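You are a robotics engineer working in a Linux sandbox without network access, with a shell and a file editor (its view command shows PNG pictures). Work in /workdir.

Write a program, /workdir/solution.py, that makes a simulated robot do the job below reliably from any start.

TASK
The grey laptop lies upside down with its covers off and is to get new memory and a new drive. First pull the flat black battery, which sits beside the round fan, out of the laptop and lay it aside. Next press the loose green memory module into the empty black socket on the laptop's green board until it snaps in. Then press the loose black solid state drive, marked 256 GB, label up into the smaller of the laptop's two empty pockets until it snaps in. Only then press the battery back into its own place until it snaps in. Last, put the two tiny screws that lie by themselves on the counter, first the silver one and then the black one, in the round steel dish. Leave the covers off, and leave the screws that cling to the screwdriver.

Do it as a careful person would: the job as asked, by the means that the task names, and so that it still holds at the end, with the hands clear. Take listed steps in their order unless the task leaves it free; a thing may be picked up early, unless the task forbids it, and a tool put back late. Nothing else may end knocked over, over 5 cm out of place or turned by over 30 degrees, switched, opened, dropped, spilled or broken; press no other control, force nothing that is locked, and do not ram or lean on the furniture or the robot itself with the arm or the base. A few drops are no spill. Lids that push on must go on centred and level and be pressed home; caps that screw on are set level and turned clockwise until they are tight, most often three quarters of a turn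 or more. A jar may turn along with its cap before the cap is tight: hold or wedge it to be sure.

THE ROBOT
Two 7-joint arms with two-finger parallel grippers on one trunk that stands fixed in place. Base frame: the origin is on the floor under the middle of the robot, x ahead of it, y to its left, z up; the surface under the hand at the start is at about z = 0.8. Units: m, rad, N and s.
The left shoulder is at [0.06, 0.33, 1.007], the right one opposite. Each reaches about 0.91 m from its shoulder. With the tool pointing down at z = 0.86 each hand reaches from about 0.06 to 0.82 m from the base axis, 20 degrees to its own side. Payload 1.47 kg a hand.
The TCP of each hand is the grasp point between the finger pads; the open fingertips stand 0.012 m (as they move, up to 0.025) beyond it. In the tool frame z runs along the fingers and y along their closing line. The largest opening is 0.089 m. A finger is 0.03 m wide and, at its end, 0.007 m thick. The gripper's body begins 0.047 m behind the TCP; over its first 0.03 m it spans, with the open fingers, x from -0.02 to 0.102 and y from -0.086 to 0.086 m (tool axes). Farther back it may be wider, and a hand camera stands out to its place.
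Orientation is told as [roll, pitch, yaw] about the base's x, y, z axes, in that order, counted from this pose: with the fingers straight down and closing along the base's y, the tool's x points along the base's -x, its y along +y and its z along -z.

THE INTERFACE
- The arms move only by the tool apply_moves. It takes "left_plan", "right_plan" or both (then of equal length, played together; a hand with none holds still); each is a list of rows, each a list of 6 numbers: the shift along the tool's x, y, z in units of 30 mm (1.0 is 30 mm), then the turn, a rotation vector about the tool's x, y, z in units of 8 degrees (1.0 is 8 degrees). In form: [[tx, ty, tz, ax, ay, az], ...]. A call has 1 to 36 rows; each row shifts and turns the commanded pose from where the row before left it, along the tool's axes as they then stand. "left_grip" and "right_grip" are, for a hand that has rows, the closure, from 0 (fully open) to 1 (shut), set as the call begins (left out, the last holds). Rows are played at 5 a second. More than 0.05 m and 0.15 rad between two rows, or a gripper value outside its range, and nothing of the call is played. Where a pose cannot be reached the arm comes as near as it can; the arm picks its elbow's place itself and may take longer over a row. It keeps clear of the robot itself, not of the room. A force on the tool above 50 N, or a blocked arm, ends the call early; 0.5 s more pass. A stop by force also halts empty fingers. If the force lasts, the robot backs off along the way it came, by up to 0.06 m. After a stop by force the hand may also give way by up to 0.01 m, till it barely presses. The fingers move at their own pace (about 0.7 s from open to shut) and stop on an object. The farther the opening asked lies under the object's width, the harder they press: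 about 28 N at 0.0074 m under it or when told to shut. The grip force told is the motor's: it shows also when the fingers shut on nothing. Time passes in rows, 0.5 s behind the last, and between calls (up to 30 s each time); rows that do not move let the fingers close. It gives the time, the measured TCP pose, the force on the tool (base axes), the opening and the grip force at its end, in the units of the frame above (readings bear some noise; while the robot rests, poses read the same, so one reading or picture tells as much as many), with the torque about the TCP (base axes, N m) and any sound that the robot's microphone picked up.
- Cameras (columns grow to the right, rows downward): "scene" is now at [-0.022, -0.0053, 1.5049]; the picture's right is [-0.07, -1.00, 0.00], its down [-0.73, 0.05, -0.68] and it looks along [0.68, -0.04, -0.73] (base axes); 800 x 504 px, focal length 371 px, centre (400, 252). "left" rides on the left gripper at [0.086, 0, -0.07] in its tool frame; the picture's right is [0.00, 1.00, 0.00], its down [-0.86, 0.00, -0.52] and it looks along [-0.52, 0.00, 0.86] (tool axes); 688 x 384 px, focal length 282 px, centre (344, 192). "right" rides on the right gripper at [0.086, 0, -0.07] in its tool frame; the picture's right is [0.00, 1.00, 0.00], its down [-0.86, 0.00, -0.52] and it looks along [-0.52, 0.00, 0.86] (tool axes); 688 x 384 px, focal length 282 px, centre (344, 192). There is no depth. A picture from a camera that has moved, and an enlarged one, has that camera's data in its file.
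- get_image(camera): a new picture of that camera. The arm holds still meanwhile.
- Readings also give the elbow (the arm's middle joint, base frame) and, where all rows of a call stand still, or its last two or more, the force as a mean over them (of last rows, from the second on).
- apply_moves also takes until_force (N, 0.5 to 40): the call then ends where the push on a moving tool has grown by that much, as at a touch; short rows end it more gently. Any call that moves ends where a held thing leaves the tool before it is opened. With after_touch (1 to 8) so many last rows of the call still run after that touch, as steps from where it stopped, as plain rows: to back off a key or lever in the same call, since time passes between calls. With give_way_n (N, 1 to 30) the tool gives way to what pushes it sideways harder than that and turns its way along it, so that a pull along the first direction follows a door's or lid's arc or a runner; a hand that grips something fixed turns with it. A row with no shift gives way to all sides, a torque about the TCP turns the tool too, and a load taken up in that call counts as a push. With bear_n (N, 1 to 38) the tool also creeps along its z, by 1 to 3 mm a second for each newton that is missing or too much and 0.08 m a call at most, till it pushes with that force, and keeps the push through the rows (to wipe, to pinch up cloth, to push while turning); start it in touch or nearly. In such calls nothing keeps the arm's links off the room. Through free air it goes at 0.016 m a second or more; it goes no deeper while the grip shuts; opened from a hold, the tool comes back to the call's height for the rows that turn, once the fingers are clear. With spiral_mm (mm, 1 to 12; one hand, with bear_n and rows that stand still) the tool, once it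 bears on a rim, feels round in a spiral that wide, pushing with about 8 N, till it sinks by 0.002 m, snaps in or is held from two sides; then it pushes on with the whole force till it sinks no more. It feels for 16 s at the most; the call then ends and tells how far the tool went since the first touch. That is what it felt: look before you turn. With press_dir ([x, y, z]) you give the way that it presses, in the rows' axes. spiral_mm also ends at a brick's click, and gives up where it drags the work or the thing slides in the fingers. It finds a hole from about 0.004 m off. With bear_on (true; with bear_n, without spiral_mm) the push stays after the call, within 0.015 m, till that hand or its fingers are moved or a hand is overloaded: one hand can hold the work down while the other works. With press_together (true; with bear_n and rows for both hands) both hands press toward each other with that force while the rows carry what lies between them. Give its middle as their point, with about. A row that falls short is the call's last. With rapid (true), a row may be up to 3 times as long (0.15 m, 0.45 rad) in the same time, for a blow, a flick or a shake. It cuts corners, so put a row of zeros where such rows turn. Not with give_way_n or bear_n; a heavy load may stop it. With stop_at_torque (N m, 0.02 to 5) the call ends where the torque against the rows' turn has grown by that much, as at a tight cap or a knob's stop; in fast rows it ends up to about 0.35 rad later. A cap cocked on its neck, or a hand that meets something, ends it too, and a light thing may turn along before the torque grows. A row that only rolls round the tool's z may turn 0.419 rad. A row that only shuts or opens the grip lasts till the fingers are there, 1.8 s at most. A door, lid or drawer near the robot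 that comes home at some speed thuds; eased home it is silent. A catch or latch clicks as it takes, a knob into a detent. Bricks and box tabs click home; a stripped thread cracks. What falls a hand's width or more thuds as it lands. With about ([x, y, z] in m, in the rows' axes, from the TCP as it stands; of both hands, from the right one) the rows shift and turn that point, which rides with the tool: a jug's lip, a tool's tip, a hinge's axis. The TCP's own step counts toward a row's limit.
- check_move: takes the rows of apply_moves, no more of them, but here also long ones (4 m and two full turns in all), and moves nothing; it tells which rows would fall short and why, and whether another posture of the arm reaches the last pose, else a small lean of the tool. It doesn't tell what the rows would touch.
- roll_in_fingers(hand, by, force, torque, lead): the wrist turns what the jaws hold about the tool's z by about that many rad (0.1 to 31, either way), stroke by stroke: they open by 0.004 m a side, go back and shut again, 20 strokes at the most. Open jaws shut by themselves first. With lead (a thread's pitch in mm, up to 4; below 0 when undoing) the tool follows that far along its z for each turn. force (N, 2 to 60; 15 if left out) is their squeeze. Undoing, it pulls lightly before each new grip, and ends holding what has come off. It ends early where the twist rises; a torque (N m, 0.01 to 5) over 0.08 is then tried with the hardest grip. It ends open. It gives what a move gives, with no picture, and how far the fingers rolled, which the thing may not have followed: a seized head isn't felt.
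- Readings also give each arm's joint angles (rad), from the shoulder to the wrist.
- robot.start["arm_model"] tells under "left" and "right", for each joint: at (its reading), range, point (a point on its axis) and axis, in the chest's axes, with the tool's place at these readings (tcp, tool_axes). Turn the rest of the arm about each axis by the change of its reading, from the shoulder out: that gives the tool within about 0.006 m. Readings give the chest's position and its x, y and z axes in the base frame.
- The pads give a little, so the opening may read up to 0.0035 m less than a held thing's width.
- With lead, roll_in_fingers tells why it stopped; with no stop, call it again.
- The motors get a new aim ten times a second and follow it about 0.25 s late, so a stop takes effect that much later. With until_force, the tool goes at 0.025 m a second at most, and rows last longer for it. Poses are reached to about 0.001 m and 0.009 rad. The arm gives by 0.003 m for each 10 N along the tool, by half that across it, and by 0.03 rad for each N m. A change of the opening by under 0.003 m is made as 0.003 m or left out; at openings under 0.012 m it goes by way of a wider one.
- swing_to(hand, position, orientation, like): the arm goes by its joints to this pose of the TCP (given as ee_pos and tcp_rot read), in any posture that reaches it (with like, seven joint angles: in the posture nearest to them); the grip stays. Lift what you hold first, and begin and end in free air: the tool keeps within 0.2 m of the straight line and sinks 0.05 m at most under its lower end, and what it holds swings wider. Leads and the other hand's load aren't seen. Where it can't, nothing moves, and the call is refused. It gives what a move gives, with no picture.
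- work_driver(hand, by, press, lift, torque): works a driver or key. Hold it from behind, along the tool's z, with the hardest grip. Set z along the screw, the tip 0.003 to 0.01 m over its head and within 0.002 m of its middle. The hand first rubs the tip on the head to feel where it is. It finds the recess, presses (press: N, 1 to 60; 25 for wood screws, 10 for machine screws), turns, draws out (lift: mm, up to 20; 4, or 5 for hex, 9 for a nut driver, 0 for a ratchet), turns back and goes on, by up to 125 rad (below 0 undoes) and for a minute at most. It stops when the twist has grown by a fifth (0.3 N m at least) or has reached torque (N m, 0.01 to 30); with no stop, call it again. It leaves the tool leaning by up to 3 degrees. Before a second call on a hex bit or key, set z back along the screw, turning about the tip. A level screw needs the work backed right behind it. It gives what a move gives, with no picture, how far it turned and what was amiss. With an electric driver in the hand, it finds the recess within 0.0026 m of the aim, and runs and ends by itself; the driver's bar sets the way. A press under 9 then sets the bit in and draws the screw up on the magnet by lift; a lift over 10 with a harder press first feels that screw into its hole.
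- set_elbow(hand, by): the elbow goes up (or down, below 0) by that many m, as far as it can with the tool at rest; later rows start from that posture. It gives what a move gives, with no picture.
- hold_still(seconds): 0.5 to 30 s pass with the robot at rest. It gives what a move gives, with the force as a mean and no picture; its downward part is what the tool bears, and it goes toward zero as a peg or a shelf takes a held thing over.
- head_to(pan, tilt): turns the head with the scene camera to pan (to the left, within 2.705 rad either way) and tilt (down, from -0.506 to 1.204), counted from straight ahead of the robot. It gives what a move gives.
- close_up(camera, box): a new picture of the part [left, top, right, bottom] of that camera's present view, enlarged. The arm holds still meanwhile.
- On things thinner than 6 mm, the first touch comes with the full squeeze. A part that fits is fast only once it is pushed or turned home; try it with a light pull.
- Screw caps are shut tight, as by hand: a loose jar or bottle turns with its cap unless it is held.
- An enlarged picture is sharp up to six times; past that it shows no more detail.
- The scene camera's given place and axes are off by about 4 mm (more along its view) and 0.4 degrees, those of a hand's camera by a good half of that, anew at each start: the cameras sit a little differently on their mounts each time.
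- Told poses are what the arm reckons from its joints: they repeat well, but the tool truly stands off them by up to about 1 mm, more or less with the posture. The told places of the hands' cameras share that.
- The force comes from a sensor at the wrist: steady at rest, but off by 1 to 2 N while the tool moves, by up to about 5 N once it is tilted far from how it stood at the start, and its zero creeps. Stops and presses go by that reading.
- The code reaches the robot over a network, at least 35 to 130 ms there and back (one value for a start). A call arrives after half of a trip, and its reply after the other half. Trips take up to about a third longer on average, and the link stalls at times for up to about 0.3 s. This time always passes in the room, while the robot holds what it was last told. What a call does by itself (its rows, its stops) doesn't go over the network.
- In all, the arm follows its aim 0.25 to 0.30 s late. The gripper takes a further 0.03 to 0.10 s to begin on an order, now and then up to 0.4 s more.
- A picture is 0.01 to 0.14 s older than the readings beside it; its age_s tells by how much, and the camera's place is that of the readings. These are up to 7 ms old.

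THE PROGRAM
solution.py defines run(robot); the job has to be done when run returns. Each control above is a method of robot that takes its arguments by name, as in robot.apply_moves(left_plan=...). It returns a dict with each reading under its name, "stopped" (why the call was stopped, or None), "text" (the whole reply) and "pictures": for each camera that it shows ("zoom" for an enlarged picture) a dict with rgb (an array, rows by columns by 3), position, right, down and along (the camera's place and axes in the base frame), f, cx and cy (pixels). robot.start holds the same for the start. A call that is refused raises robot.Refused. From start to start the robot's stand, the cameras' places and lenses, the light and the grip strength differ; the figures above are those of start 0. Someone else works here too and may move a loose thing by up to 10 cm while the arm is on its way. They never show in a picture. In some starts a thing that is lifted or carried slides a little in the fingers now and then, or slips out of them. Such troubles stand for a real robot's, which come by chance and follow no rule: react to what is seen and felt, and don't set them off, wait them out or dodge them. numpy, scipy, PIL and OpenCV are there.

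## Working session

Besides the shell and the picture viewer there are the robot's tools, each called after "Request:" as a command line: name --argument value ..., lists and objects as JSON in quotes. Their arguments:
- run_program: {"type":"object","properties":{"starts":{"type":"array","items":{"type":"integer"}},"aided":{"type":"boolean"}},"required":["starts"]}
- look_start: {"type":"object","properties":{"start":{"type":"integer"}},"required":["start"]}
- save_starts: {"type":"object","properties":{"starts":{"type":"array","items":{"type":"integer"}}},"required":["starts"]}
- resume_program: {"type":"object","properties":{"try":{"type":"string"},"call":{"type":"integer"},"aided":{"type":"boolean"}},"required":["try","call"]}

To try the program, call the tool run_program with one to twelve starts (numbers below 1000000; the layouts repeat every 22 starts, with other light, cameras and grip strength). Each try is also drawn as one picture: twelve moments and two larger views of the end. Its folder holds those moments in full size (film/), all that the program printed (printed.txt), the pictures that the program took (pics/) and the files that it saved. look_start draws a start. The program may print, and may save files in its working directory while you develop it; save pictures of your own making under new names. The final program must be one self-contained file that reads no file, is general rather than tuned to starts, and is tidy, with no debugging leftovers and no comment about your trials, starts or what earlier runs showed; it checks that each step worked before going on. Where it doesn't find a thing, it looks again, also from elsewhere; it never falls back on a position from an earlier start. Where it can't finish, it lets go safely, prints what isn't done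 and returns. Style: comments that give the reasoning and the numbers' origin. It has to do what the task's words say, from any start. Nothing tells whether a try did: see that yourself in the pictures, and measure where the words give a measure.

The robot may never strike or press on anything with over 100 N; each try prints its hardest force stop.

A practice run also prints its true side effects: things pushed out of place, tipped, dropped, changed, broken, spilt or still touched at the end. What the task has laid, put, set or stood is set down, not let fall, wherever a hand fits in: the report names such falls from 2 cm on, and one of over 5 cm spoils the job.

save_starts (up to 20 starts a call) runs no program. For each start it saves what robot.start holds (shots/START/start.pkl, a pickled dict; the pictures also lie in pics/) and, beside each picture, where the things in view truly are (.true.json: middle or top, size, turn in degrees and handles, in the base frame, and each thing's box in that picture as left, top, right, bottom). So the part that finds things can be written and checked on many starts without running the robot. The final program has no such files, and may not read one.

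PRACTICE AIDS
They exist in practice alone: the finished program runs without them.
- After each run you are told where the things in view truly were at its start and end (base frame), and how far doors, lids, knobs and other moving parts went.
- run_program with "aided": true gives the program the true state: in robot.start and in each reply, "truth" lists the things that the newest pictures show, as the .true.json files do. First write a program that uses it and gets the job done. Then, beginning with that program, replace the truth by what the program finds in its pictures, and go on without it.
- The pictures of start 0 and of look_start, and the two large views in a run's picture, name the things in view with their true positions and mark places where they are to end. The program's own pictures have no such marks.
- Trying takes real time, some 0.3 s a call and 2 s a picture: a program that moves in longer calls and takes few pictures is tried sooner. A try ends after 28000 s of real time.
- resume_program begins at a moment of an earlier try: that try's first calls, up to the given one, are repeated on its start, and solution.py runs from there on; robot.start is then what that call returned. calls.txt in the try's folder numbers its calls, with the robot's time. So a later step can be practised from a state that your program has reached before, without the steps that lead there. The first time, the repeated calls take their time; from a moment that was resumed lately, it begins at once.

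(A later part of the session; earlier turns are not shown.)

```bash
cd /workdir && cat src/2_pictures.py; cat dev/build.sh; cat dev/hook.py
```

```text
# ------------------------------------------------------------------ pictures

def blur(image, sigma):
    return cv2.GaussianBlur(image, (0, 0), sigma)


def peak(image):
    return np.unravel_index(np.argmax(image), image.shape)


def ring(inner, outer, step):
    """A mask of the cells between two radii."""
    return np.uint8(abs(norm(Grid(pose(), 2 * outer, step).offsets(), axis=0) * 2 - outer - inner)
                    <= outer - inner)


def tones(colours):
    """Brightness and hue; hue counts double, as the board is hardly brighter than its case."""
    return cv2.cvtColor(colours, cv2.COLOR_RGB2YCrCb) * np.float32([1, 2, 2])


def edges(colours, sharpness, spread):
    """The structure tensor: the strength of edges, and cosine and sine of twice their direction."""
    along_x, along_y = np.gradient(blur(tones(colours), sharpness), axis=(0, 1))
    xx, xy, yy = (blur(np.einsum("ijk,ijk->ij", one, other), spread) for one, other in
                  [(along_x, along_x), (along_x, along_y), (along_y, along_y)])
    return np.array([xx + yy, xx - yy, 2 * xy])


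class View:
    """A picture with the pose of its camera; mount corrects the pose that is told."""

    def __init__(self, picture, mount=np.eye(4), hidden_below=np.inf):
        axes = np.column_stack([picture["right"], picture["down"], picture["along"]])
        self.told = pose(picture["position"])
        self.told[:3, :3] = Rotation.from_matrix(axes).as_matrix()
        self.camera = self.told @ mount
        self.focal = picture["f"]
        # The told centre counts from the picture's edge, OpenCV from the middle of a pixel.
        self.lens = np.array([[self.focal, 0, picture["cx"] - 0.5],
                              [0, self.focal, picture["cy"] - 0.5], [0, 0, 1]])
        rows = min(len(picture["rgb"]), picture["cy"] + self.focal * hidden_below)
        self.rgb = np.ascontiguousarray(picture["rgb"][:max(int(rows), 2)], np.uint8)

    def flatten(self, grid):
        """The colour of each cell of the grid, and whether the cell is in the picture."""
        cells = np.array([[0, grid.step, grid.corner[0]], [grid.step, 0, grid.corner[1]],
                          [0, 0, 0], [0, 0, 1]])
        to_camera = inv(self.camera) @ grid.plane
        to_pixels = self.lens @ (to_camera @ cells)[:3]

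        def warp(image):
            return cv2.warpPerspective(image, to_pixels, grid.shape[::-1],
                                       flags=cv2.INTER_LINEAR | cv2.WARP_INVERSE_MAP)

        # Cells wider than a pixel would alias, so the picture is smoothed to their size first.
        pixels_per_cell = grid.step * self.focal / max(inv(to_camera)[2, 3], 0.1)
        colours = blur(np.float32(self.rgb), 0.4 * pixels_per_cell)
        return warp(colours), warp(np.ones(colours.shape[:2], np.float32)) > 0.999


def relief(colours, seen):
    """Edges and spots, with the contrast evened out.

    Light, shadows, glare and colour cast vary slowly across a picture and drop out.
    Contrast under about 4 grey levels is grain and stays weak.
    """
    seen = np.float32(seen)

    def smooth(image, sigma):
        weight = blur(seen, sigma)[..., None] + 1e-6
        return blur(image * seen[..., None], sigma).reshape(image.shape) / weight

    detail = smooth(tones(colours), 0.8) - smooth(tones(colours), 3.5)
    contrast = smooth((detail ** 2).sum(2, keepdims=True), 5)
    return seen[..., None] * detail / np.sqrt(contrast + 4 ** 2)


class Face:
    """The flat top of a thing: at first a sketch of it, later its own photograph."""

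    CELL = 0.2 * MM

    def __init__(self, size, ground, patches, coarse, flat=None):
        """All in mm: patches are (x from, x to, y from, y to, colour) on the ground colour;
        coarse is the cell in which they still show; flat is the part in one plane."""
        self.size, self.coarse = np.array(size) * MM, coarse * MM
        self.flat = np.array(flat or size) * MM
        x, y = Grid(pose(), self.size, self.CELL).offsets() / MM
        self.colours = np.full((*x.shape, 3), ground, np.float32)
        for x0, x1, y0, y1, colour in patches:
            self.colours[(x0 <= x) & (x <= x1) & (y0 <= y) & (y <= y1)] = colour
        self.photographed, self.smoothed = False, {}

    def learn(self, view, place):
        if not self.photographed:
            colours, seen = view.flatten(Grid(place, self.size, self.CELL))
            self.colours[seen], self.photographed, self.smoothed = colours[seen], True, {}

    def pattern(self, grid):
        """The relief that a grid shows whose plane is given in the face's own frame."""
        if grid.step not in self.smoothed:
            self.smoothed = {grid.step: blur(self.colours, 0.4 * grid.step / self.CELL)}
        points = grid.points()[..., :2]
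        cells = np.float32(points / self.CELL + np.array(self.colours.shape[:2]) // 2)
        colours = cv2.remap(self.smoothed[grid.step], cells[..., 1], cells[..., 0],
                            cv2.INTER_LINEAR, borderMode=cv2.BORDER_REPLICATE)
        return relief(colours, (abs(points) <= self.size / 2).all(2))

    def search(self, view, plane, size, turn=np.pi):
        """The likeliest pose within an area of that size on a plane, turned by that much at most."""
        span = norm(self.size)
        area = Grid(plane, size + span, self.coarse)
        scene = relief(*view.flatten(area))
        finds = []
        # Steps of 0.13 rad leave the corners two or three cells off, which fit() pulls in.
        for yaw in 0.13 * np.arange(-round(turn / 0.13), round(turn / 0.13) + 1):
            pattern = self.pattern(Grid(turned(-yaw), span, self.coarse))
            scores = cv2.matchTemplate(scene, pattern, cv2.TM_CCORR) / (pattern ** 2).sum()
            place = plane @ turned(yaw)
            place[:3, 3] = area.point(np.add(peak(scores), len(pattern) // 2))
            finds.append((scores.max(), place))
        return max(finds, key=lambda find: find[0])[1]

    def fit(self, view, place, may_tilt=True, least_seen=0.6):
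        """Refines a pose by Gauss-Newton steps on ever finer cells; gives it with its correlation."""
        free = [0, 1, 2, 3, 4, 5] if may_tilt and self.photographed else [0, 1, 2, 5]
        pixel = norm(position_of(view.camera) - position_of(place)) / view.focal
        finest = max(1.2 * pixel, (0.3 if self.photographed else 0.5) * MM)
        for step in np.geomspace(self.coarse, min(finest, self.coarse), 4):
            x, y = Grid(pose(), self.flat, step).offsets()[..., None]
            pattern = self.pattern(Grid(pose(), self.flat, step))
            along_x, along_y = np.gradient(pattern, step, axis=(0, 1))
            # Seen from the eye, a point that rises moves away from the eye's foot.
            eye = position_of(inv(place) @ view.camera)
            rise = (along_x * (x - eye[0]) + along_y * (y - eye[1])) / eye[2]
            slopes = np.stack([along_x, along_y, rise, rise * y, -rise * x,
                               along_y * x - along_x * y], -1)[..., free]
            for _ in range(20):
                colours, seen = view.flatten(Grid(place, self.flat, step))
                if seen.mean() < least_seen:
                    return place, 0.0
                shown, wanted = relief(colours, seen)[seen].ravel(), pattern[seen].ravel()
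                score = shown @ wanted / (norm(shown) * norm(wanted) + 1e-6)
                rows = slopes[seen].reshape(-1, len(free))
                change = np.zeros(6)
                change[free] = np.linalg.pinv(rows.T @ rows) @ (rows.T @ (score * wanted - shown))
                # What the pattern does not explain weakens the pull, hence the gain.
                change /= max(score, 0.5)
                place = place @ pose(change[:3], np.clip(change[3:], -0.1, 0.1))
                if norm(change[:3]) + norm(change[3:]) * norm(self.flat) / 2 < 0.1 * step:
                    break
        return place, score


class Rim:
    """The circle that a shiny dish keeps whatever it mirrors; it is sought like a Face."""

    def __init__(self, radius):
        self.radius = radius

    def learn(self, view, place):
        """Reflections change with the view, so there is nothing to keep."""

    def best_circle(self, view, grid):
        """The centre around which edges run most truly, and the share of the circle that they cover."""
        colours, seen = view.flatten(grid)
        strength, cosine, sine = edges(colours, 0.8, 0.8)
        weight = cv2.erode(np.uint8(seen), np.ones((7, 7))) / (strength + 3 ** 2)
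        x, y = Grid(pose(), 2.2 * self.radius, grid.step).offsets()
        band, angle = np.exp(-0.5 * ((np.hypot(x, y) - self.radius) / grid.step) ** 2), np.arctan2(y, x)
        scores = sum(cv2.filter2D(part * weight, -1, band * wave(2 * angle) / band.sum(),
                                  borderType=cv2.BORDER_CONSTANT)
                     for part, wave in [(cosine, np.cos), (sine, np.sin)])
        return pose(grid.point(peak(scores))), scores.max()

    def search(self, view, plane, size, turn=None):
        return self.best_circle(view, Grid(plane, size + 2 * self.radius, 2 * MM))[0]

    def fit(self, view, place, may_tilt=None, least_seen=None):
        return self.best_circle(view, Grid(place, 2.4 * self.radius, MM))


def corner_map(views, grid):
    """How strongly each cell shows a corner or spot in all its views (NaN with under three).

    The counter is glass. What lies under it shifts from view to view, so only what lies on the
    grid's plane is left in the minimum; straight edges such as the frame's drop out too.
    """
    least, count = np.full(grid.shape, np.inf, np.float32), np.zeros(grid.shape, int)
    for view in views:
        colours, seen = view.flatten(grid)
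        seen = cv2.erode(np.uint8(seen), ring(0, 5 * MM, grid.step)) > 0
        strength, cosine, sine = edges(colours, 0.5 * MM / grid.step, 2 * MM / grid.step)
        corners = np.sqrt(np.maximum(strength - np.hypot(cosine, sine), 0)) * MM / grid.step
        least[seen] = np.minimum(least, corners)[seen]
        count += seen
    return np.where(count >= 3, least, np.nan)


def lone_speck(views, point):
    """Position and brightness of a screw-sized thing by itself near the point, or None."""
    step = 0.4 * MM
    grid = Grid(pose(point), 44 * MM, step)
    radius = norm(grid.offsets(), axis=0)
    # With the rows laid along any straight edges behind it, the rows' medians take those out.
    _, cosine, sine = sum(edges(view.flatten(grid)[0], 1, 1)[:, radius > 7 * MM].mean(1) for view in views)
    grid.plane = pose(point, (0, 0, np.arctan2(sine, cosine) / 2))
    patches = [blur(tones(view.flatten(grid)[0]), 1) for view in views]
    slopes = [np.gradient(patch - np.median(patch, 1, keepdims=True), axis=(0, 1)) for patch in patches]
    detail = np.min([np.sqrt(blur(np.square(slope).sum((0, 3)), 3)) for slope in slopes], 0)
    middle = grid.point(peak(blur(detail, 3) * (radius < 6 * MM)))
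    radius = apart(grid.points(), middle)
    # A screw is 7 mm long. Detail beyond it means a corner of something larger, or a cluster
    # like the one on the screwdriver; under 2.5 grey levels a cell it is grain.
    core, around = radius < 2 * MM, (8 * MM < radius) & (radius < 15 * MM)
    if detail[core].mean() < max(2.5, 1.8 * detail[around].max()):
        return None
    return middle, np.median([patch[core, 0].mean() for patch in patches])


def ray_breaks(view, grid):
    """How strongly each cell breaks the sheen of spun steel, which runs in rays from a hub.

    The hub is the point from which brightness changes least along the rays; what breaks them
    counts less from round to round. Within 2.5 mm of it the rays are finer than the picture.
    """
    offsets = grid.offsets()
    slopes = np.array(np.gradient(blur(tones(view.flatten(grid)[0])[..., 0], 1)))
    near, hub = norm(offsets, axis=0) < 0.02, np.zeros(2)
    for _ in range(8):
        rays = offsets - hub[:, None, None]
        radius = norm(rays, axis=0)
        along = (slopes * rays).sum(0) / (radius + MM)
        breaks = np.sqrt(blur(along ** 2 * (radius > 2.5 * MM), 3))
        rows = (slopes / (radius + MM) / (breaks + 0.7))[:, near]
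        hub = np.linalg.lstsq(rows.T, (rows * offsets[:, near]).sum(0), rcond=None)[0]
    return breaks


def off_middle(view, plane):
    """How far an upright screw stands from midway between the fingers, along the plane's y.

    Both the pair of fingers and the screw are their own mirror images, so this needs no
    calibration and is good to 0.1 mm. A screw that lies mirrors by under 0.3 and gives None.
    """
    grid = Grid(plane, (0.03, 0.04), 0.1 * MM)
    x, y = grid.offsets()[..., None]
    slopes = np.gradient(blur(relief(*view.flatten(grid)), 1.5), axis=1)

    def mirror_line(image):
        # Each row convolved with itself peaks at twice the column that it mirrors about.
        scores = -np.fft.irfft(np.fft.rfft(image, 2 * image.shape[1], axis=1) ** 2, axis=1).sum((0, 2))
        return grid.corner[1] + grid.step * np.argmax(scores) / 2, scores.max() / (image ** 2).sum()

    middle, _ = mirror_line(slopes * (abs(y) > 4 * MM))
    between = (abs(x) < 7 * MM) & (abs(y - middle) < 5.5 * MM)
    axis, likeness = mirror_line((slopes - np.median(slopes, 0)) * between)
    return axis - middle if likeness > 0.3 else None
#!/bin/bash
cd /workdir; cat src/[0-9]_*.py > dev/core.py; cat dev/core.py "$@" > solution.py; python3 -m py_compile solution.py && wc -l solution.py

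# ---- dev harness
import builtins as _b, pickle as _pk, json as _json, time as _time
np.set_printoptions(precision=1,suppress=True,linewidth=200)
def log(*a):
    with open('log.txt','a') as f: _b.print(*a,file=f)
def fmt(T): return f"{position_of(T)*1000} {np.degrees(angles_of(T))}"
_call=Link.call
def _spy(self,control,**k):
    r=_call(self,control,**k);self.n=getattr(self,'n',0)+1
    if control=='apply_moves':
        for h in('left','right'):
            if h+'_plan' in k:
                log(f"  #{self.n} {h[0]} n{len(k[h+'_plan'])} t{r['clock']}",np.array(r[h+'_ee_pos'])*1000,np.degrees(r[h+'_tcp_rot']),'F',r[h+'_wrist_force'],'w %.1f'%(r[h+'_grip_width']*1000),'q7',r[h+'_joint angles'][6],'E',np.array(r[h+'_elbow'])*1000,'U' if 'until_force' in k else '',(r['stopped'] or '')[28:80],r.get('heard') or '')
    else: log(f"  #{self.n} {control} {k} {r.get('heard') or ''}")
    return r
Link.call=_spy
_fit=Face.fit
def _fitspy(self,view,place,*a,**k):
    p,s=_fit(self,view,place,*a,**k);log(f"    fit {self.size[0]*1000:.0f} {fmt(p)} {s:.2f}");return p,s
Face.fit=_fitspy
def keep(name,obj):
    def plain(o):
        if isinstance(o,View): return dict(o.__dict__)
        if isinstance(o,(list,tuple)): return [plain(x) for x in o]
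        return o
    _pk.dump(plain(obj),open(name+'.pkl','wb'))
def _wrap(cls,name,show=None):
    f=getattr(cls,name)
    def g(self,*a,**k):
        log(f"> {name}",*[getattr(x,'name',None) or '' for x in a],f"@{getattr(self.link,'n',0)}")
        try: r=f(self,*a,**k)
        except Trouble as t:
            log(f"! {name} TROUBLE {t}");raise
        if show: log(f"< {name}",show(self,r,*a))
        return r
    setattr(cls,name,g)
for _n in 'survey take_battery_out fit_in tell_screws_apart clear_away take carry steady_laptop press_home pinch set_in_dish recover finish set_down slide'.split(): _wrap(Job,_n)
_wrap(Job,'find',lambda s,r,t:t.name+' '+fmt(t.place))
_wrap(Job,'calibrate',lambda s,r,a:fmt(a.mount)+' board '+fmt(s.laptop.place))
_wrap(Job,'glance',lambda s,r,a,p,g:p.name+' inhand '+fmt(inv(a.pose)@p.place)+' seat '+fmt(inv(s.seat_of(p))@p.place))
_wrap(Job,'lies_on_seat',lambda s,r,p:f"{p.name} {r} snapped={s.snapped()} "+fmt(inv(s.seat_of(p))@p.place))
_wrap(Job,'screw_at',lambda s,r,p:f"{p*1000} -> {r and (r.point*1000,round(float(r.brightness)))}")
_wrap(Job,'screws_in_dish',lambda s,r:f"{[p*1000 for p in r]}")
_rfit=Rim.fit
def _rspy(self,*a,**k):
    p,s=_rfit(self,*a,**k);log(f"    rim {fmt(p)} {s:.2f}");return p,s
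Rim.fit=_rspy
_call2=Link.call
def _truthspy(self,control,**k):
    r=_call2(self,control,**k)
    if control=='close_up' and r.get('truth'):
        seen=self.__dict__.setdefault('seen',[])
        for t in r['truth']:
            n=t.get('name','')
            if any(w in n for w in('laptop screw','drive','module','battery','dish')) and 'driver' not in n:
                p=np.array(t.get('centre') or t.get('top') or [0,0,0])
                if not any(m==n and norm(q-p)<0.003 for m,q in seen):
                    seen.append((n,p));log('T',n,p*1000,{a:b for a,b in t.items() if 'turn' in a or 'tilt' in a or 'lying' in a})
    return r
Link.call=_truthspy
```

```bash
cd /workdir && dev/build.sh && cp -r src backup/src_v6 && python -m pyflakes solution.py 2>&1 | head; grep -n "open(\|truth\|pickle\|start0" solution.py; awk 'length>115' solution.py | wc -l
```

```text
1351 solution.py
python3.13: No module named pyflakes
0
```

Request:
run_program --starts '[193,194,195,196,197,198,199,200,201,202,203,204]'

```text
start 193: the program ran to its end; ended at 579 s after 418 calls; force stops 0; side effects: none; picture: runs/028_start193/film.png
truly, at the start (base frame, m): laptop middle [0.504, -0.023, 0.816], turned -85.0 degrees; steel parts dish middle [0.74, -0.12, 0.822], turned -90.0 degrees; cross-head screwdriver middle [0.421, -0.327, 0.81], turned -91.0 degrees; eight gigabyte memory module middle [0.492, -0.302, 0.804], turned -99.0 degrees; cooling fan middle [0.563, -0.152, 0.818], turned to -0.0 degrees (shut 0.0, open 360.0); laptop lid middle [0.503, -0.023, 0.805], turned to -0.0 degrees (shut 0.0, open 135.0); solid state drive middle [0.54, 0.29, 0.803], turned -90.0 degrees; swivel cap middle [0.419, -0.447, 0.81], turned to 0.0 degrees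 (shut 0.0, open 360.0); laptop battery middle [0.555, -0.061, 0.818], turned -85.0 degrees
truly, at the end (base frame, m): laptop middle [0.505, -0.024, 0.816], turned -85.0 degrees; laptop screw middle [0.719, -0.106, 0.819], turned -94.0 degrees; steel parts dish middle [0.74, -0.12, 0.822], turned -90.0 degrees; laptop screw middle [0.729, -0.142, 0.819], turned -80.0 degrees; swivel cap middle [0.419, -0.447, 0.81], turned to 0.0 degrees (shut 0.0, open 360.0); eject pin middle [0.448, 0.632, 0.8], turned -55.0 degrees; cross-head screwdriver middle [0.421, -0.327, 0.81], turned -91.0 degrees; anti-slip mat middle [0.557, -0.539, 0.801], its own corners [[0.417, 0.023, 0.801], [0.399, -1.097, 0.801], [0.697, -1.101, 0.801], [0.715, 0.018, 0.801]], 100% lying open; tester screwdriver middle [0.591, -0.773, 0.809], turned -91.0 degrees; cleaning cloth middle [0.642, 0.738, 0.801], its own corners [[0.524, 0.844, 0.801], [0.534, 0.627, 0.802], [0.754, 0.636, 0.802], [0.744, 0.853, 0.802]], 100% lying open
truly, parts that move: cooling fan turns from 0 (shut) to 360 (open) degrees: -0 at the start, -0 to -0 on the way, -0 at the end; laptop lid turns from 0 (shut) to 135 (open) degrees: -0 at the start, -0 to -0 on the way, -0 at the end; swivel cap turns from 0 (shut) to 360 (open) degrees: 0 at the start, 0 to 0 on the way, 0 at the end; disc tray slides from 0 (shut) to 115 (open) mm: 0 at the start, 0 to 0 on the way, 0 at the end; middle right sliding door slides from 0 (shut) to 500 (open) mm: 0 at the start, 0 to 0 on the way, 0 at the end; middle left sliding door slides from 0 (shut) to 500 (open) mm: 0 at the start, 0 to 0 on the way, 0 at the end
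All steps are done.

start 194: the program ran to its end; ended at 580 s after 435 calls; force stops 1, the hardest at 50 N; side effects: none; picture: runs/028_start194/film.png
truly, at the start (base frame, m): laptop middle [0.504, -0.023, 0.816], turned -85.0 degrees; steel parts dish middle [0.74, -0.12, 0.822], turned -90.0 degrees; laptop lid middle [0.503, -0.023, 0.805], turned to -0.0 degrees (shut 0.0, open 135.0); cooling fan middle [0.563, -0.152, 0.818], turned to -0.0 degrees (shut 0.0, open 360.0); eight gigabyte memory module middle [0.492, -0.302, 0.804], turned -99.0 degrees; cross-head screwdriver middle [0.421, -0.327, 0.81], turned -91.0 degrees; solid state drive middle [0.54, 0.29, 0.803], turned -90.0 degrees; laptop battery middle [0.555, -0.061, 0.818], turned -85.0 degrees; swivel cap middle [0.419, -0.447, 0.81], turned to 0.0 degrees (shut 0.0, open 360.0)
truly, at the end (base frame, m): laptop middle [0.505, -0.024, 0.816], turned -84.0 degrees; laptop screw middle [0.72, -0.108, 0.819], turned -98.0 degrees; steel parts dish middle [0.74, -0.12, 0.822], turned -90.0 degrees; laptop screw middle [0.728, -0.142, 0.819], turned -81.0 degrees; swivel cap middle [0.419, -0.447, 0.81], turned to 0.0 degrees (shut 0.0, open 360.0); cross-head screwdriver middle [0.421, -0.327, 0.81], turned -91.0 degrees; anti-slip mat middle [0.557, -0.539, 0.801], its own corners [[0.417, 0.023, 0.801], [0.399, -1.097, 0.801], [0.697, -1.101, 0.801], [0.715, 0.018, 0.801]], 100% lying open; tester screwdriver middle [0.591, -0.773, 0.809], turned -92.0 degrees; cleaning cloth middle [0.642, 0.738, 0.801], its own corners [[0.524, 0.844, 0.801], [0.534, 0.627, 0.802], [0.754, 0.636, 0.802], [0.744, 0.853, 0.802]], 100% lying open
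truly, parts that move: laptop lid turns from 0 (shut) to 135 (open) degrees: -0 at the start, -0 to -0 on the way, -0 at the end; cooling fan turns from 0 (shut) to 360 (open) degrees: -0 at the start, -0 to -0 on the way, -0 at the end; swivel cap turns from 0 (shut) to 360 (open) degrees: 0 at the start, 0 to 0 on the way, 0 at the end; kitchen scale tare button slides from 0 (shut) to 2 (open) mm: -0 at the start, -0 to -0 on the way, -0 at the end; disc tray slides from 0 (shut) to 115 (open) mm: 0 at the start, 0 to 0 on the way, 0 at the end; middle right sliding door slides from 0 (shut) to 500 (open) mm: 0 at the start, 0 to 0 on the way, 0 at the end; middle left sliding door slides from 0 (shut) to 500 (open) mm: 0 at the start, 0 to 0 on the way, 0 at the end
All steps are done.

start 195: the program ran to its end; ended at 610 s after 459 calls; force stops 0; side effects: none; picture: runs/028_start195/film.png
truly, at the start (base frame, m): laptop middle [0.504, -0.023, 0.816], turned -85.0 degrees; steel parts dish middle [0.74, -0.12, 0.822], turned -90.0 degrees; solid state drive middle [0.54, 0.29, 0.803], turned -90.0 degrees; laptop lid middle [0.503, -0.023, 0.805], turned to -0.0 degrees (shut 0.0, open 135.0); laptop battery middle [0.555, -0.061, 0.818], turned -85.0 degrees; cross-head screwdriver middle [0.421, -0.327, 0.81], turned -91.0 degrees; eight gigabyte memory module middle [0.492, -0.302, 0.804], turned -99.0 degrees; cooling fan middle [0.563, -0.152, 0.818], turned to -0.0 degrees (shut 0.0, open 360.0); swivel cap middle [0.419, -0.447, 0.81], turned to 0.0 degrees (shut 0.0, open 360.0)
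truly, at the end (base frame, m): laptop middle [0.505, -0.023, 0.816], turned -85.0 degrees; laptop screw middle [0.72, -0.11, 0.819], turned -3.0 degrees; steel parts dish middle [0.74, -0.12, 0.822], turned -90.0 degrees; laptop screw middle [0.729, -0.142, 0.819], turned -80.0 degrees; swivel cap middle [0.419, -0.447, 0.81], turned to 0.0 degrees (shut 0.0, open 360.0); cross-head screwdriver middle [0.421, -0.327, 0.81], turned -91.0 degrees; anti-slip mat middle [0.557, -0.539, 0.801], its own corners [[0.417, 0.023, 0.801], [0.399, -1.097, 0.801], [0.697, -1.101, 0.801], [0.715, 0.018, 0.801]], 100% lying open; tester screwdriver middle [0.591, -0.773, 0.809], turned -91.0 degrees; cleaning cloth middle [0.642, 0.738, 0.801], its own corners [[0.524, 0.844, 0.801], [0.534, 0.627, 0.802], [0.754, 0.636, 0.802], [0.744, 0.853, 0.802]], 100% lying open
truly, parts that move: laptop lid turns from 0 (shut) to 135 (open) degrees: -0 at the start, -0 to -0 on the way, -0 at the end; cooling fan turns from 0 (shut) to 360 (open) degrees: -0 at the start, -0 to -0 on the way, 0 at the end; swivel cap turns from 0 (shut) to 360 (open) degrees: 0 at the start, 0 to 0 on the way, 0 at the end; disc tray slides from 0 (shut) to 115 (open) mm: 0 at the start, 0 to 0 on the way, 0 at the end; middle right sliding door slides from 0 (shut) to 500 (open) mm: 0 at the start, 0 to 0 on the way, 0 at the end; middle left sliding door slides from 0 (shut) to 500 (open) mm: 0 at the start, 0 to 0 on the way, 0 at the end
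All steps are done.

start 196: the program ran to its end; ended at 546 s after 404 calls; force stops 0; side effects: none; picture: runs/028_start196/film.png
truly, at the start (base frame, m): laptop middle [0.504, -0.023, 0.816], turned -85.0 degrees; steel parts dish middle [0.74, -0.12, 0.822], turned -90.0 degrees; laptop lid middle [0.503, -0.023, 0.805], turned to -0.0 degrees (shut 0.0, open 135.0); cross-head screwdriver middle [0.421, -0.327, 0.81], turned -91.0 degrees; eight gigabyte memory module middle [0.492, -0.302, 0.804], turned -99.0 degrees; cooling fan middle [0.563, -0.152, 0.818], turned to -0.0 degrees (shut 0.0, open 360.0); solid state drive middle [0.54, 0.29, 0.803], turned -90.0 degrees; laptop battery middle [0.555, -0.061, 0.818], turned -85.0 degrees; swivel cap middle [0.419, -0.447, 0.81], turned to 0.0 degrees (shut 0.0, open 360.0)
truly, at the end (base frame, m): laptop middle [0.504, -0.023, 0.816], turned -85.0 degrees; laptop screw middle [0.743, -0.118, 0.817], turned 84.0 degrees; steel parts dish middle [0.74, -0.12, 0.822], turned -90.0 degrees; laptop screw middle [0.719, -0.133, 0.819], turned -79.0 degrees; swivel cap middle [0.419, -0.446, 0.81], turned to 0.0 degrees (shut 0.0, open 360.0); cross-head screwdriver middle [0.421, -0.327, 0.81], turned -91.0 degrees; anti-slip mat middle [0.557, -0.539, 0.801], its own corners [[0.417, 0.023, 0.801], [0.399, -1.096, 0.801], [0.697, -1.101, 0.801], [0.715, 0.019, 0.801]], 100% lying open; tester screwdriver middle [0.591, -0.773, 0.809], turned -91.0 degrees; cleaning cloth middle [0.642, 0.738, 0.801], its own corners [[0.524, 0.845, 0.801], [0.534, 0.627, 0.802], [0.753, 0.636, 0.802], [0.744, 0.853, 0.802]], 100% lying open
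truly, parts that move: laptop lid turns from 0 (shut) to 135 (open) degrees: -0 at the start, -0 to -0 on the way, -0 at the end; cooling fan turns from 0 (shut) to 360 (open) degrees: -0 at the start, -0 to 0.1 on the way, 0.1 at the end; swivel cap turns from 0 (shut) to 360 (open) degrees: 0 at the start, 0 to 0 on the way, 0 at the end; disc tray slides from 0 (shut) to 115 (open) mm: 0 at the start, 0 to 0 on the way, 0 at the end; middle right sliding door slides from 0 (shut) to 500 (open) mm: 0 at the start, 0 to 0 on the way, 0 at the end; middle left sliding door slides from 0 (shut) to 500 (open) mm: 0 at the start, 0 to 0 on the way, 0 at the end
All steps are done.

start 197: the program ran to its end; ended at 658 s after 475 calls; force stops 0; side effects: none; picture: runs/028_start197/film.png
truly, at the start (base frame, m): laptop middle [0.504, -0.023, 0.816], turned -85.0 degrees; steel parts dish middle [0.74, -0.12, 0.822], turned -90.0 degrees; cross-head screwdriver middle [0.421, -0.327, 0.81], turned -91.0 degrees; eight gigabyte memory module middle [0.492, -0.302, 0.804], turned -99.0 degrees; cooling fan middle [0.563, -0.152, 0.818], turned to -0.0 degrees (shut 0.0, open 360.0); swivel cap middle [0.419, -0.447, 0.81], turned to 0.0 degrees (shut 0.0, open 360.0); laptop battery middle [0.555, -0.061, 0.818], turned -85.0 degrees; laptop lid middle [0.503, -0.023, 0.805], turned to -0.0 degrees (shut 0.0, open 135.0); solid state drive middle [0.54, 0.29, 0.803], turned -90.0 degrees; anti-slip mat middle [0.557, -0.539, 0.801], its own corners [[0.417, 0.023, 0.801], [0.399, -1.097, 0.801], [0.697, -1.101, 0.801], [0.715, 0.018, 0.801]], 100% lying open
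truly, at the end (base frame, m): laptop middle [0.506, -0.023, 0.816], turned -84.0 degrees; laptop screw middle [0.722, -0.111, 0.819], turned -5.0 degrees; steel parts dish middle [0.74, -0.121, 0.822], turned -89.0 degrees; laptop screw middle [0.728, -0.142, 0.819], turned -80.0 degrees; swivel cap middle [0.419, -0.447, 0.81], turned to 0.0 degrees (shut 0.0, open 360.0); eject pin middle [0.448, 0.632, 0.8], turned -55.0 degrees; cross-head screwdriver middle [0.421, -0.327, 0.81], turned -91.0 degrees; anti-slip mat middle [0.557, -0.539, 0.801], its own corners [[0.417, 0.023, 0.801], [0.399, -1.097, 0.801], [0.697, -1.101, 0.801], [0.715, 0.018, 0.801]], 100% lying open; tester screwdriver middle [0.591, -0.773, 0.809], turned -91.0 degrees; cleaning cloth middle [0.642, 0.738, 0.801], its own corners [[0.524, 0.844, 0.801], [0.534, 0.627, 0.802], [0.754, 0.636, 0.802], [0.744, 0.853, 0.802]], 100% lying open
truly, parts that move: cooling fan turns from 0 (shut) to 360 (open) degrees: -0 at the start, -0 to -0 on the way, 0 at the end; swivel cap turns from 0 (shut) to 360 (open) degrees: 0 at the start, 0 to 0 on the way, 0 at the end; laptop lid turns from 0 (shut) to 135 (open) degrees: -0 at the start, -0 to -0 on the way, -0 at the end; disc tray slides from 0 (shut) to 115 (open) mm: 0 at the start, 0 to 0 on the way, 0 at the end; middle right sliding door slides from 0 (shut) to 500 (open) mm: 0 at the start, 0 to 0 on the way, 0 at the end; middle left sliding door slides from 0 (shut) to 500 (open) mm: 0 at the start, 0 to 0 on the way, 0 at the end
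All steps are done.

start 198: the program ran to its end; ended at 662 s after 507 calls; force stops 0; side effects: none; picture: runs/028_start198/film.png
truly, at the start (base frame, m): laptop middle [0.454, 0.027, 0.816], turned -85.0 degrees; steel parts dish middle [0.69, -0.07, 0.822], turned -90.0 degrees; laptop lid middle [0.453, 0.027, 0.805], turned to -0.0 degrees (shut 0.0, open 135.0); cooling fan middle [0.513, -0.102, 0.818], turned to -0.0 degrees (shut 0.0, open 360.0); eight gigabyte memory module middle [0.442, -0.252, 0.804], turned -99.0 degrees; laptop battery middle [0.505, -0.011, 0.818], turned -85.0 degrees; cross-head screwdriver middle [0.371, -0.277, 0.81], turned -91.0 degrees; solid state drive middle [0.49, 0.34, 0.803], turned -90.0 degrees; swivel cap middle [0.369, -0.397, 0.81], turned to 0.0 degrees (shut 0.0, open 360.0)
truly, at the end (base frame, m): laptop middle [0.454, 0.026, 0.816], turned -85.0 degrees; laptop screw middle [0.67, -0.058, 0.819], turned -94.0 degrees; steel parts dish middle [0.69, -0.07, 0.822], turned -90.0 degrees; laptop screw middle [0.678, -0.091, 0.819], turned -127.0 degrees; swivel cap middle [0.369, -0.397, 0.81], turned to 0.0 degrees (shut 0.0, open 360.0); anti-slip mat middle [0.507, -0.489, 0.801], its own corners [[0.367, 0.073, 0.801], [0.349, -1.046, 0.801], [0.647, -1.051, 0.801], [0.665, 0.068, 0.801]], 100% lying open; cross-head screwdriver middle [0.371, -0.277, 0.81], turned -91.0 degrees; tester screwdriver middle [0.541, -0.723, 0.809], turned -92.0 degrees; cleaning cloth middle [0.592, 0.788, 0.801], its own corners [[0.474, 0.894, 0.801], [0.484, 0.677, 0.802], [0.704, 0.686, 0.802], [0.694, 0.903, 0.802]], 100% lying open
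truly, parts that move: laptop lid turns from 0 (shut) to 135 (open) degrees: -0 at the start, -0 to -0 on the way, -0 at the end; cooling fan turns from 0 (shut) to 360 (open) degrees: -0 at the start, -0 to -0 on the way, -0 at the end; swivel cap turns from 0 (shut) to 360 (open) degrees: 0 at the start, 0 to 0 on the way, 0 at the end; disc tray slides from 0 (shut) to 115 (open) mm: 0 at the start, 0 to 0 on the way, 0 at the end; middle right sliding door slides from 0 (shut) to 500 (open) mm: 0 at the start, 0 to 0 on the way, 0 at the end
All steps are done.

start 199: the program ran to its end; ended at 624 s after 484 calls; force stops 0; side effects: none; picture: runs/028_start199/film.png
truly, at the start (base frame, m): laptop middle [0.504, 0.027, 0.816], turned -85.0 degrees; steel parts dish middle [0.74, -0.07, 0.822], turned -90.0 degrees; cross-head screwdriver middle [0.421, -0.277, 0.81], turned -91.0 degrees; eight gigabyte memory module middle [0.492, -0.252, 0.804], turned -99.0 degrees; solid state drive middle [0.54, 0.34, 0.803], turned -90.0 degrees; cooling fan middle [0.563, -0.102, 0.818], turned to -0.0 degrees (shut 0.0, open 360.0); swivel cap middle [0.419, -0.397, 0.81], turned to 0.0 degrees (shut 0.0, open 360.0); laptop lid middle [0.503, 0.027, 0.805], turned to -0.0 degrees (shut 0.0, open 135.0); laptop battery middle [0.555, -0.011, 0.818], turned -85.0 degrees; anti-slip mat middle [0.557, -0.489, 0.801], its own corners [[0.417, 0.073, 0.801], [0.399, -1.047, 0.801], [0.697, -1.051, 0.801], [0.715, 0.068, 0.801]], 100% lying open
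truly, at the end (base frame, m): laptop middle [0.504, 0.027, 0.816], turned -85.0 degrees; laptop screw middle [0.719, -0.055, 0.819], turned -1.0 degrees; steel parts dish middle [0.74, -0.07, 0.822], turned -90.0 degrees; laptop screw middle [0.732, -0.091, 0.817], turned -76.0 degrees; swivel cap middle [0.419, -0.397, 0.81], turned to 0.0 degrees (shut 0.0, open 360.0); cross-head screwdriver middle [0.421, -0.277, 0.81], turned -91.0 degrees; anti-slip mat middle [0.557, -0.489, 0.801], its own corners [[0.417, 0.073, 0.801], [0.399, -1.047, 0.801], [0.697, -1.051, 0.801], [0.715, 0.068, 0.801]], 100% lying open; tester screwdriver middle [0.591, -0.723, 0.809], turned -91.0 degrees
truly, parts that move: cooling fan turns from 0 (shut) to 360 (open) degrees: -0 at the start, -0 to 0.1 on the way, 0.1 at the end; swivel cap turns from 0 (shut) to 360 (open) degrees: 0 at the start, 0 to 0 on the way, 0 at the end; laptop lid turns from 0 (shut) to 135 (open) degrees: -0 at the start, -0 to -0 on the way, -0 at the end; disc tray slides from 0 (shut) to 115 (open) mm: 0 at the start, 0 to 0 on the way, 0 at the end; middle right sliding door slides from 0 (shut) to 500 (open) mm: 0 at the start, 0 to 0 on the way, 0 at the end
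All steps are done.

start 200: the program ran to its end; ended at 576 s after 417 calls; force stops 1, the hardest at 50 N; side effects: none; picture: runs/028_start200/film.png
truly, at the start (base frame, m): laptop middle [0.504, -0.023, 0.816], turned -85.0 degrees; steel parts dish middle [0.74, -0.12, 0.822], turned -90.0 degrees; cross-head screwdriver middle [0.421, -0.327, 0.81], turned -91.0 degrees; laptop lid middle [0.503, -0.023, 0.805], turned to -0.0 degrees (shut 0.0, open 135.0); eight gigabyte memory module middle [0.492, -0.302, 0.804], turned -99.0 degrees; cooling fan middle [0.563, -0.152, 0.818], turned to -0.0 degrees (shut 0.0, open 360.0); laptop battery middle [0.555, -0.061, 0.818], turned -85.0 degrees; solid state drive middle [0.54, 0.29, 0.803], turned -90.0 degrees; swivel cap middle [0.419, -0.447, 0.81], turned to 0.0 degrees (shut 0.0, open 360.0)
truly, at the end (base frame, m): laptop middle [0.504, -0.024, 0.816], turned -85.0 degrees; laptop screw middle [0.744, -0.12, 0.817], turned 85.0 degrees; steel parts dish middle [0.74, -0.12, 0.822], turned -90.0 degrees; laptop screw middle [0.72, -0.132, 0.819], turned -79.0 degrees; swivel cap middle [0.419, -0.447, 0.81], turned to 0.0 degrees (shut 0.0, open 360.0); eject pin middle [0.448, 0.632, 0.8], turned -55.0 degrees; cross-head screwdriver middle [0.421, -0.327, 0.81], turned -91.0 degrees; anti-slip mat middle [0.557, -0.539, 0.801], its own corners [[0.417, 0.023, 0.801], [0.399, -1.096, 0.801], [0.697, -1.101, 0.801], [0.715, 0.019, 0.801]], 100% lying open; tester screwdriver middle [0.591, -0.773, 0.809], turned -92.0 degrees; cleaning cloth middle [0.642, 0.738, 0.801], its own corners [[0.524, 0.845, 0.801], [0.534, 0.627, 0.802], [0.753, 0.636, 0.802], [0.744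, 0.853, 0.802]], 100% lying open
truly, parts that move: laptop lid turns from 0 (shut) to 135 (open) degrees: -0 at the start, -0 to -0 on the way, -0 at the end; cooling fan turns from 0 (shut) to 360 (open) degrees: -0 at the start, -0 to -0 on the way, -0 at the end; swivel cap turns from 0 (shut) to 360 (open) degrees: 0 at the start, 0 to 0 on the way, 0 at the end; disc tray slides from 0 (shut) to 115 (open) mm: 0 at the start, 0 to 0 on the way, 0 at the end; middle right sliding door slides from 0 (shut) to 500 (open) mm: 0 at the start, 0 to 0 on the way, 0 at the end; middle left sliding door slides from 0 (shut) to 500 (open) mm: 0 at the start, 0 to 0 on the way, 0 at the end
All steps are done.

start 201: the program ran to its end; ended at 621 s after 448 calls; force stops 0; side effects: none; picture: runs/028_start201/film.png
truly, at the start (base frame, m): laptop middle [0.454, 0.027, 0.816], turned -85.0 degrees; steel parts dish middle [0.69, -0.07, 0.822], turned -90.0 degrees; laptop lid middle [0.453, 0.027, 0.805], turned to -0.0 degrees (shut 0.0, open 135.0); laptop battery middle [0.505, -0.011, 0.818], turned -85.0 degrees; cooling fan middle [0.513, -0.102, 0.818], turned to -0.0 degrees (shut 0.0, open 360.0); eight gigabyte memory module middle [0.442, -0.252, 0.804], turned -99.0 degrees; solid state drive middle [0.49, 0.34, 0.803], turned -90.0 degrees; cross-head screwdriver middle [0.371, -0.277, 0.81], turned -91.0 degrees; swivel cap middle [0.369, -0.397, 0.81], turned to 0.0 degrees (shut 0.0, open 360.0)
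truly, at the end (base frame, m): laptop middle [0.455, 0.027, 0.816], turned -85.0 degrees; laptop screw middle [0.669, -0.059, 0.819], turned -92.0 degrees; steel parts dish middle [0.69, -0.07, 0.822], turned -90.0 degrees; laptop screw middle [0.678, -0.092, 0.819], turned -74.0 degrees; swivel cap middle [0.369, -0.397, 0.81], turned to 0.0 degrees (shut 0.0, open 360.0); anti-slip mat middle [0.507, -0.489, 0.801], its own corners [[0.367, 0.073, 0.801], [0.349, -1.046, 0.801], [0.647, -1.051, 0.801], [0.665, 0.068, 0.801]], 100% lying open; cross-head screwdriver middle [0.371, -0.277, 0.81], turned -91.0 degrees; tester screwdriver middle [0.541, -0.723, 0.809], turned -91.0 degrees; cleaning cloth middle [0.592, 0.788, 0.801], its own corners [[0.474, 0.894, 0.801], [0.484, 0.677, 0.802], [0.704, 0.686, 0.802], [0.694, 0.903, 0.802]], 100% lying open
truly, parts that move: laptop lid turns from 0 (shut) to 135 (open) degrees: -0 at the start, -0 to -0 on the way, -0 at the end; cooling fan turns from 0 (shut) to 360 (open) degrees: -0 at the start, -0 to -0 on the way, 0 at the end; swivel cap turns from 0 (shut) to 360 (open) degrees: 0 at the start, 0 to 0 on the way, 0 at the end; eject key slides from 0 (shut) to 1 (open) mm: -0 at the start, -0 to -0 on the way, -0 at the end; disc tray slides from 0 (shut) to 115 (open) mm: 0 at the start, 0 to 0 on the way, 0 at the end; kitchen scale tare button slides from 0 (shut) to 2 (open) mm: -0 at the start, -0 to -0 on the way, -0 at the end; middle right sliding door slides from 0 (shut) to 500 (open) mm: 0 at the start, 0 to 0 on the way, 0 at the end
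All steps are done.

start 202: the program ran to its end; ended at 596 s after 441 calls; force stops 1, the hardest at 50 N; side effects: none; picture: runs/028_start202/film.png
truly, at the start (base frame, m): laptop middle [0.504, 0.027, 0.816], turned -85.0 degrees; steel parts dish middle [0.74, -0.07, 0.822], turned -90.0 degrees; cooling fan middle [0.563, -0.102, 0.818], turned to -0.0 degrees (shut 0.0, open 360.0); eight gigabyte memory module middle [0.492, -0.252, 0.804], turned -99.0 degrees; cross-head screwdriver middle [0.421, -0.277, 0.81], turned -91.0 degrees; laptop lid middle [0.503, 0.027, 0.805], turned to -0.0 degrees (shut 0.0, open 135.0); laptop battery middle [0.555, -0.011, 0.818], turned -85.0 degrees; solid state drive middle [0.54, 0.34, 0.803], turned -90.0 degrees; swivel cap middle [0.419, -0.397, 0.81], turned to 0.0 degrees (shut 0.0, open 360.0)
truly, at the end (base frame, m): laptop middle [0.505, 0.025, 0.816], turned -85.0 degrees; laptop screw middle [0.723, -0.059, 0.819], turned -89.0 degrees; steel parts dish middle [0.74, -0.07, 0.822], turned -90.0 degrees; laptop screw middle [0.73, -0.091, 0.819], turned -77.0 degrees; swivel cap middle [0.419, -0.397, 0.81], turned to 0.0 degrees (shut 0.0, open 360.0); eject pin middle [0.448, 0.682, 0.8], turned -55.0 degrees; cross-head screwdriver middle [0.421, -0.277, 0.81], turned -91.0 degrees; anti-slip mat middle [0.557, -0.489, 0.801], its own corners [[0.417, 0.073, 0.801], [0.399, -1.047, 0.801], [0.697, -1.051, 0.801], [0.715, 0.068, 0.801]], 100% lying open; tester screwdriver middle [0.591, -0.723, 0.809], turned -91.0 degrees
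truly, parts that move: cooling fan turns from 0 (shut) to 360 (open) degrees: -0 at the start, -0 to 0.1 on the way, 0.1 at the end; laptop lid turns from 0 (shut) to 135 (open) degrees: -0 at the start, -0 to -0 on the way, -0 at the end; swivel cap turns from 0 (shut) to 360 (open) degrees: 0 at the start, 0 to 0 on the way, 0 at the end; disc tray slides from 0 (shut) to 115 (open) mm: 0 at the start, 0 to 0 on the way, 0 at the end; middle right sliding door slides from 0 (shut) to 500 (open) mm: 0 at the start, 0 to 0 on the way, 0 at the end; middle left sliding door slides from 0 (shut) to 500 (open) mm: 0 at the start, 0 to 0 on the way, 0 at the end
All steps are done.

start 203: the program ran to its end; ended at 672 s after 471 calls; force stops 1, the hardest at 50 N; side effects: none; picture: runs/028_start203/film.png
truly, at the start (base frame, m): laptop middle [0.504, -0.023, 0.816], turned -85.0 degrees; steel parts dish middle [0.74, -0.12, 0.822], turned -90.0 degrees; eight gigabyte memory module middle [0.492, -0.302, 0.804], turned -99.0 degrees; cooling fan middle [0.563, -0.152, 0.818], turned to -0.0 degrees (shut 0.0, open 360.0); cross-head screwdriver middle [0.421, -0.327, 0.81], turned -91.0 degrees; laptop battery middle [0.555, -0.061, 0.818], turned -85.0 degrees; laptop lid middle [0.503, -0.023, 0.805], turned to -0.0 degrees (shut 0.0, open 135.0); swivel cap middle [0.419, -0.447, 0.81], turned to 0.0 degrees (shut 0.0, open 360.0); solid state drive middle [0.54, 0.29, 0.803], turned -90.0 degrees
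truly, at the end (base frame, m): laptop middle [0.506, -0.024, 0.816], turned -84.0 degrees; laptop screw middle [0.72, -0.108, 0.819], turned -94.0 degrees; steel parts dish middle [0.74, -0.12, 0.822], turned -90.0 degrees; laptop screw middle [0.729, -0.141, 0.819], turned -80.0 degrees; swivel cap middle [0.419, -0.446, 0.81], turned to 0.0 degrees (shut 0.0, open 360.0); cross-head screwdriver middle [0.421, -0.327, 0.81], turned -91.0 degrees; anti-slip mat middle [0.557, -0.539, 0.801], its own corners [[0.417, 0.023, 0.801], [0.398, -1.096, 0.801], [0.696, -1.101, 0.801], [0.715, 0.018, 0.801]], 100% lying open; tester screwdriver middle [0.591, -0.772, 0.809], turned -92.0 degrees; cleaning cloth middle [0.642, 0.738, 0.801], its own corners [[0.524, 0.844, 0.801], [0.534, 0.627, 0.802], [0.754, 0.636, 0.802], [0.744, 0.853, 0.802]], 100% lying open
truly, parts that move: cooling fan turns from 0 (shut) to 360 (open) degrees: -0 at the start, -0 to -0 on the way, 0 at the end; laptop lid turns from 0 (shut) to 135 (open) degrees: -0 at the start, -0 to -0 on the way, -0 at the end; swivel cap turns from 0 (shut) to 360 (open) degrees: 0 at the start, 0 to 0 on the way, 0 at the end; disc tray slides from 0 (shut) to 115 (open) mm: 0 at the start, 0 to 0 on the way, 0 at the end; middle right sliding door slides from 0 (shut) to 500 (open) mm: 0 at the start, 0 to 0 on the way, 0 at the end; middle left sliding door slides from 0 (shut) to 500 (open) mm: 0 at the start, 0 to 0 on the way, 0 at the end
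All steps are done.

start 204: the program ran to its end; ended at 755 s after 605 calls; force stops 2, the hardest at 50 N; side effects: none; picture: runs/028_start204/film.png
truly, at the start (base frame, m): laptop middle [0.454, 0.027, 0.816], turned -85.0 degrees; steel parts dish middle [0.69, -0.07, 0.822], turned -90.0 degrees; cooling fan middle [0.513, -0.102, 0.818], turned to -0.0 degrees (shut 0.0, open 360.0); eight gigabyte memory module middle [0.442, -0.252, 0.804], turned -99.0 degrees; laptop battery middle [0.505, -0.011, 0.818], turned -85.0 degrees; laptop lid middle [0.453, 0.027, 0.805], turned to -0.0 degrees (shut 0.0, open 135.0); cross-head screwdriver middle [0.371, -0.277, 0.81], turned -91.0 degrees; swivel cap middle [0.369, -0.397, 0.81], turned to 0.0 degrees (shut 0.0, open 360.0); solid state drive middle [0.49, 0.34, 0.803], turned -90.0 degrees; anti-slip mat middle [0.507, -0.489, 0.801], its own corners [[0.367, 0.073, 0.801], [0.349, -1.047, 0.801], [0.647, -1.051, 0.801], [0.665, 0.069, 0.801]], 100% lying open
truly, at the end (base frame, m): laptop middle [0.453, 0.026, 0.816], turned -85.0 degrees; laptop screw middle [0.669, -0.058, 0.819], turned -92.0 degrees; steel parts dish middle [0.69, -0.071, 0.822], turned -89.0 degrees; laptop screw middle [0.677, -0.092, 0.819], turned -76.0 degrees; swivel cap middle [0.369, -0.397, 0.81], turned to 0.0 degrees (shut 0.0, open 360.0); eject pin middle [0.398, 0.682, 0.8], turned -55.0 degrees; anti-slip mat middle [0.507, -0.489, 0.801], its own corners [[0.367, 0.073, 0.801], [0.349, -1.046, 0.801], [0.647, -1.051, 0.801], [0.665, 0.068, 0.801]], 100% lying open; cross-head screwdriver middle [0.372, -0.277, 0.81], turned -91.0 degrees; tester screwdriver middle [0.541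, -0.723, 0.809], turned -92.0 degrees; cleaning cloth middle [0.592, 0.788, 0.801], its own corners [[0.474, 0.895, 0.801], [0.484, 0.677, 0.802], [0.703, 0.686, 0.802], [0.694, 0.903, 0.802]], 100% lying open
truly, parts that move: cooling fan turns from 0 (shut) to 360 (open) degrees: -0 at the start, -0.1 to 0.1 on the way, -0.1 at the end; laptop lid turns from 0 (shut) to 135 (open) degrees: -0 at the start, -0 to -0 on the way, -0 at the end; swivel cap turns from 0 (shut) to 360 (open) degrees: 0 at the start, 0 to 0 on the way, 0 at the end; disc tray slides from 0 (shut) to 115 (open) mm: 0 at the start, 0 to 0 on the way, 0 at the end; middle right sliding door slides from 0 (shut) to 500 (open) mm: 0 at the start, 0 to 0 on the way, 0 at the end; middle left sliding door slides from 0 (shut) to 500 (open) mm: 0 at the start, 0 to 0 on the way, 0 at the end
All steps are done.
```

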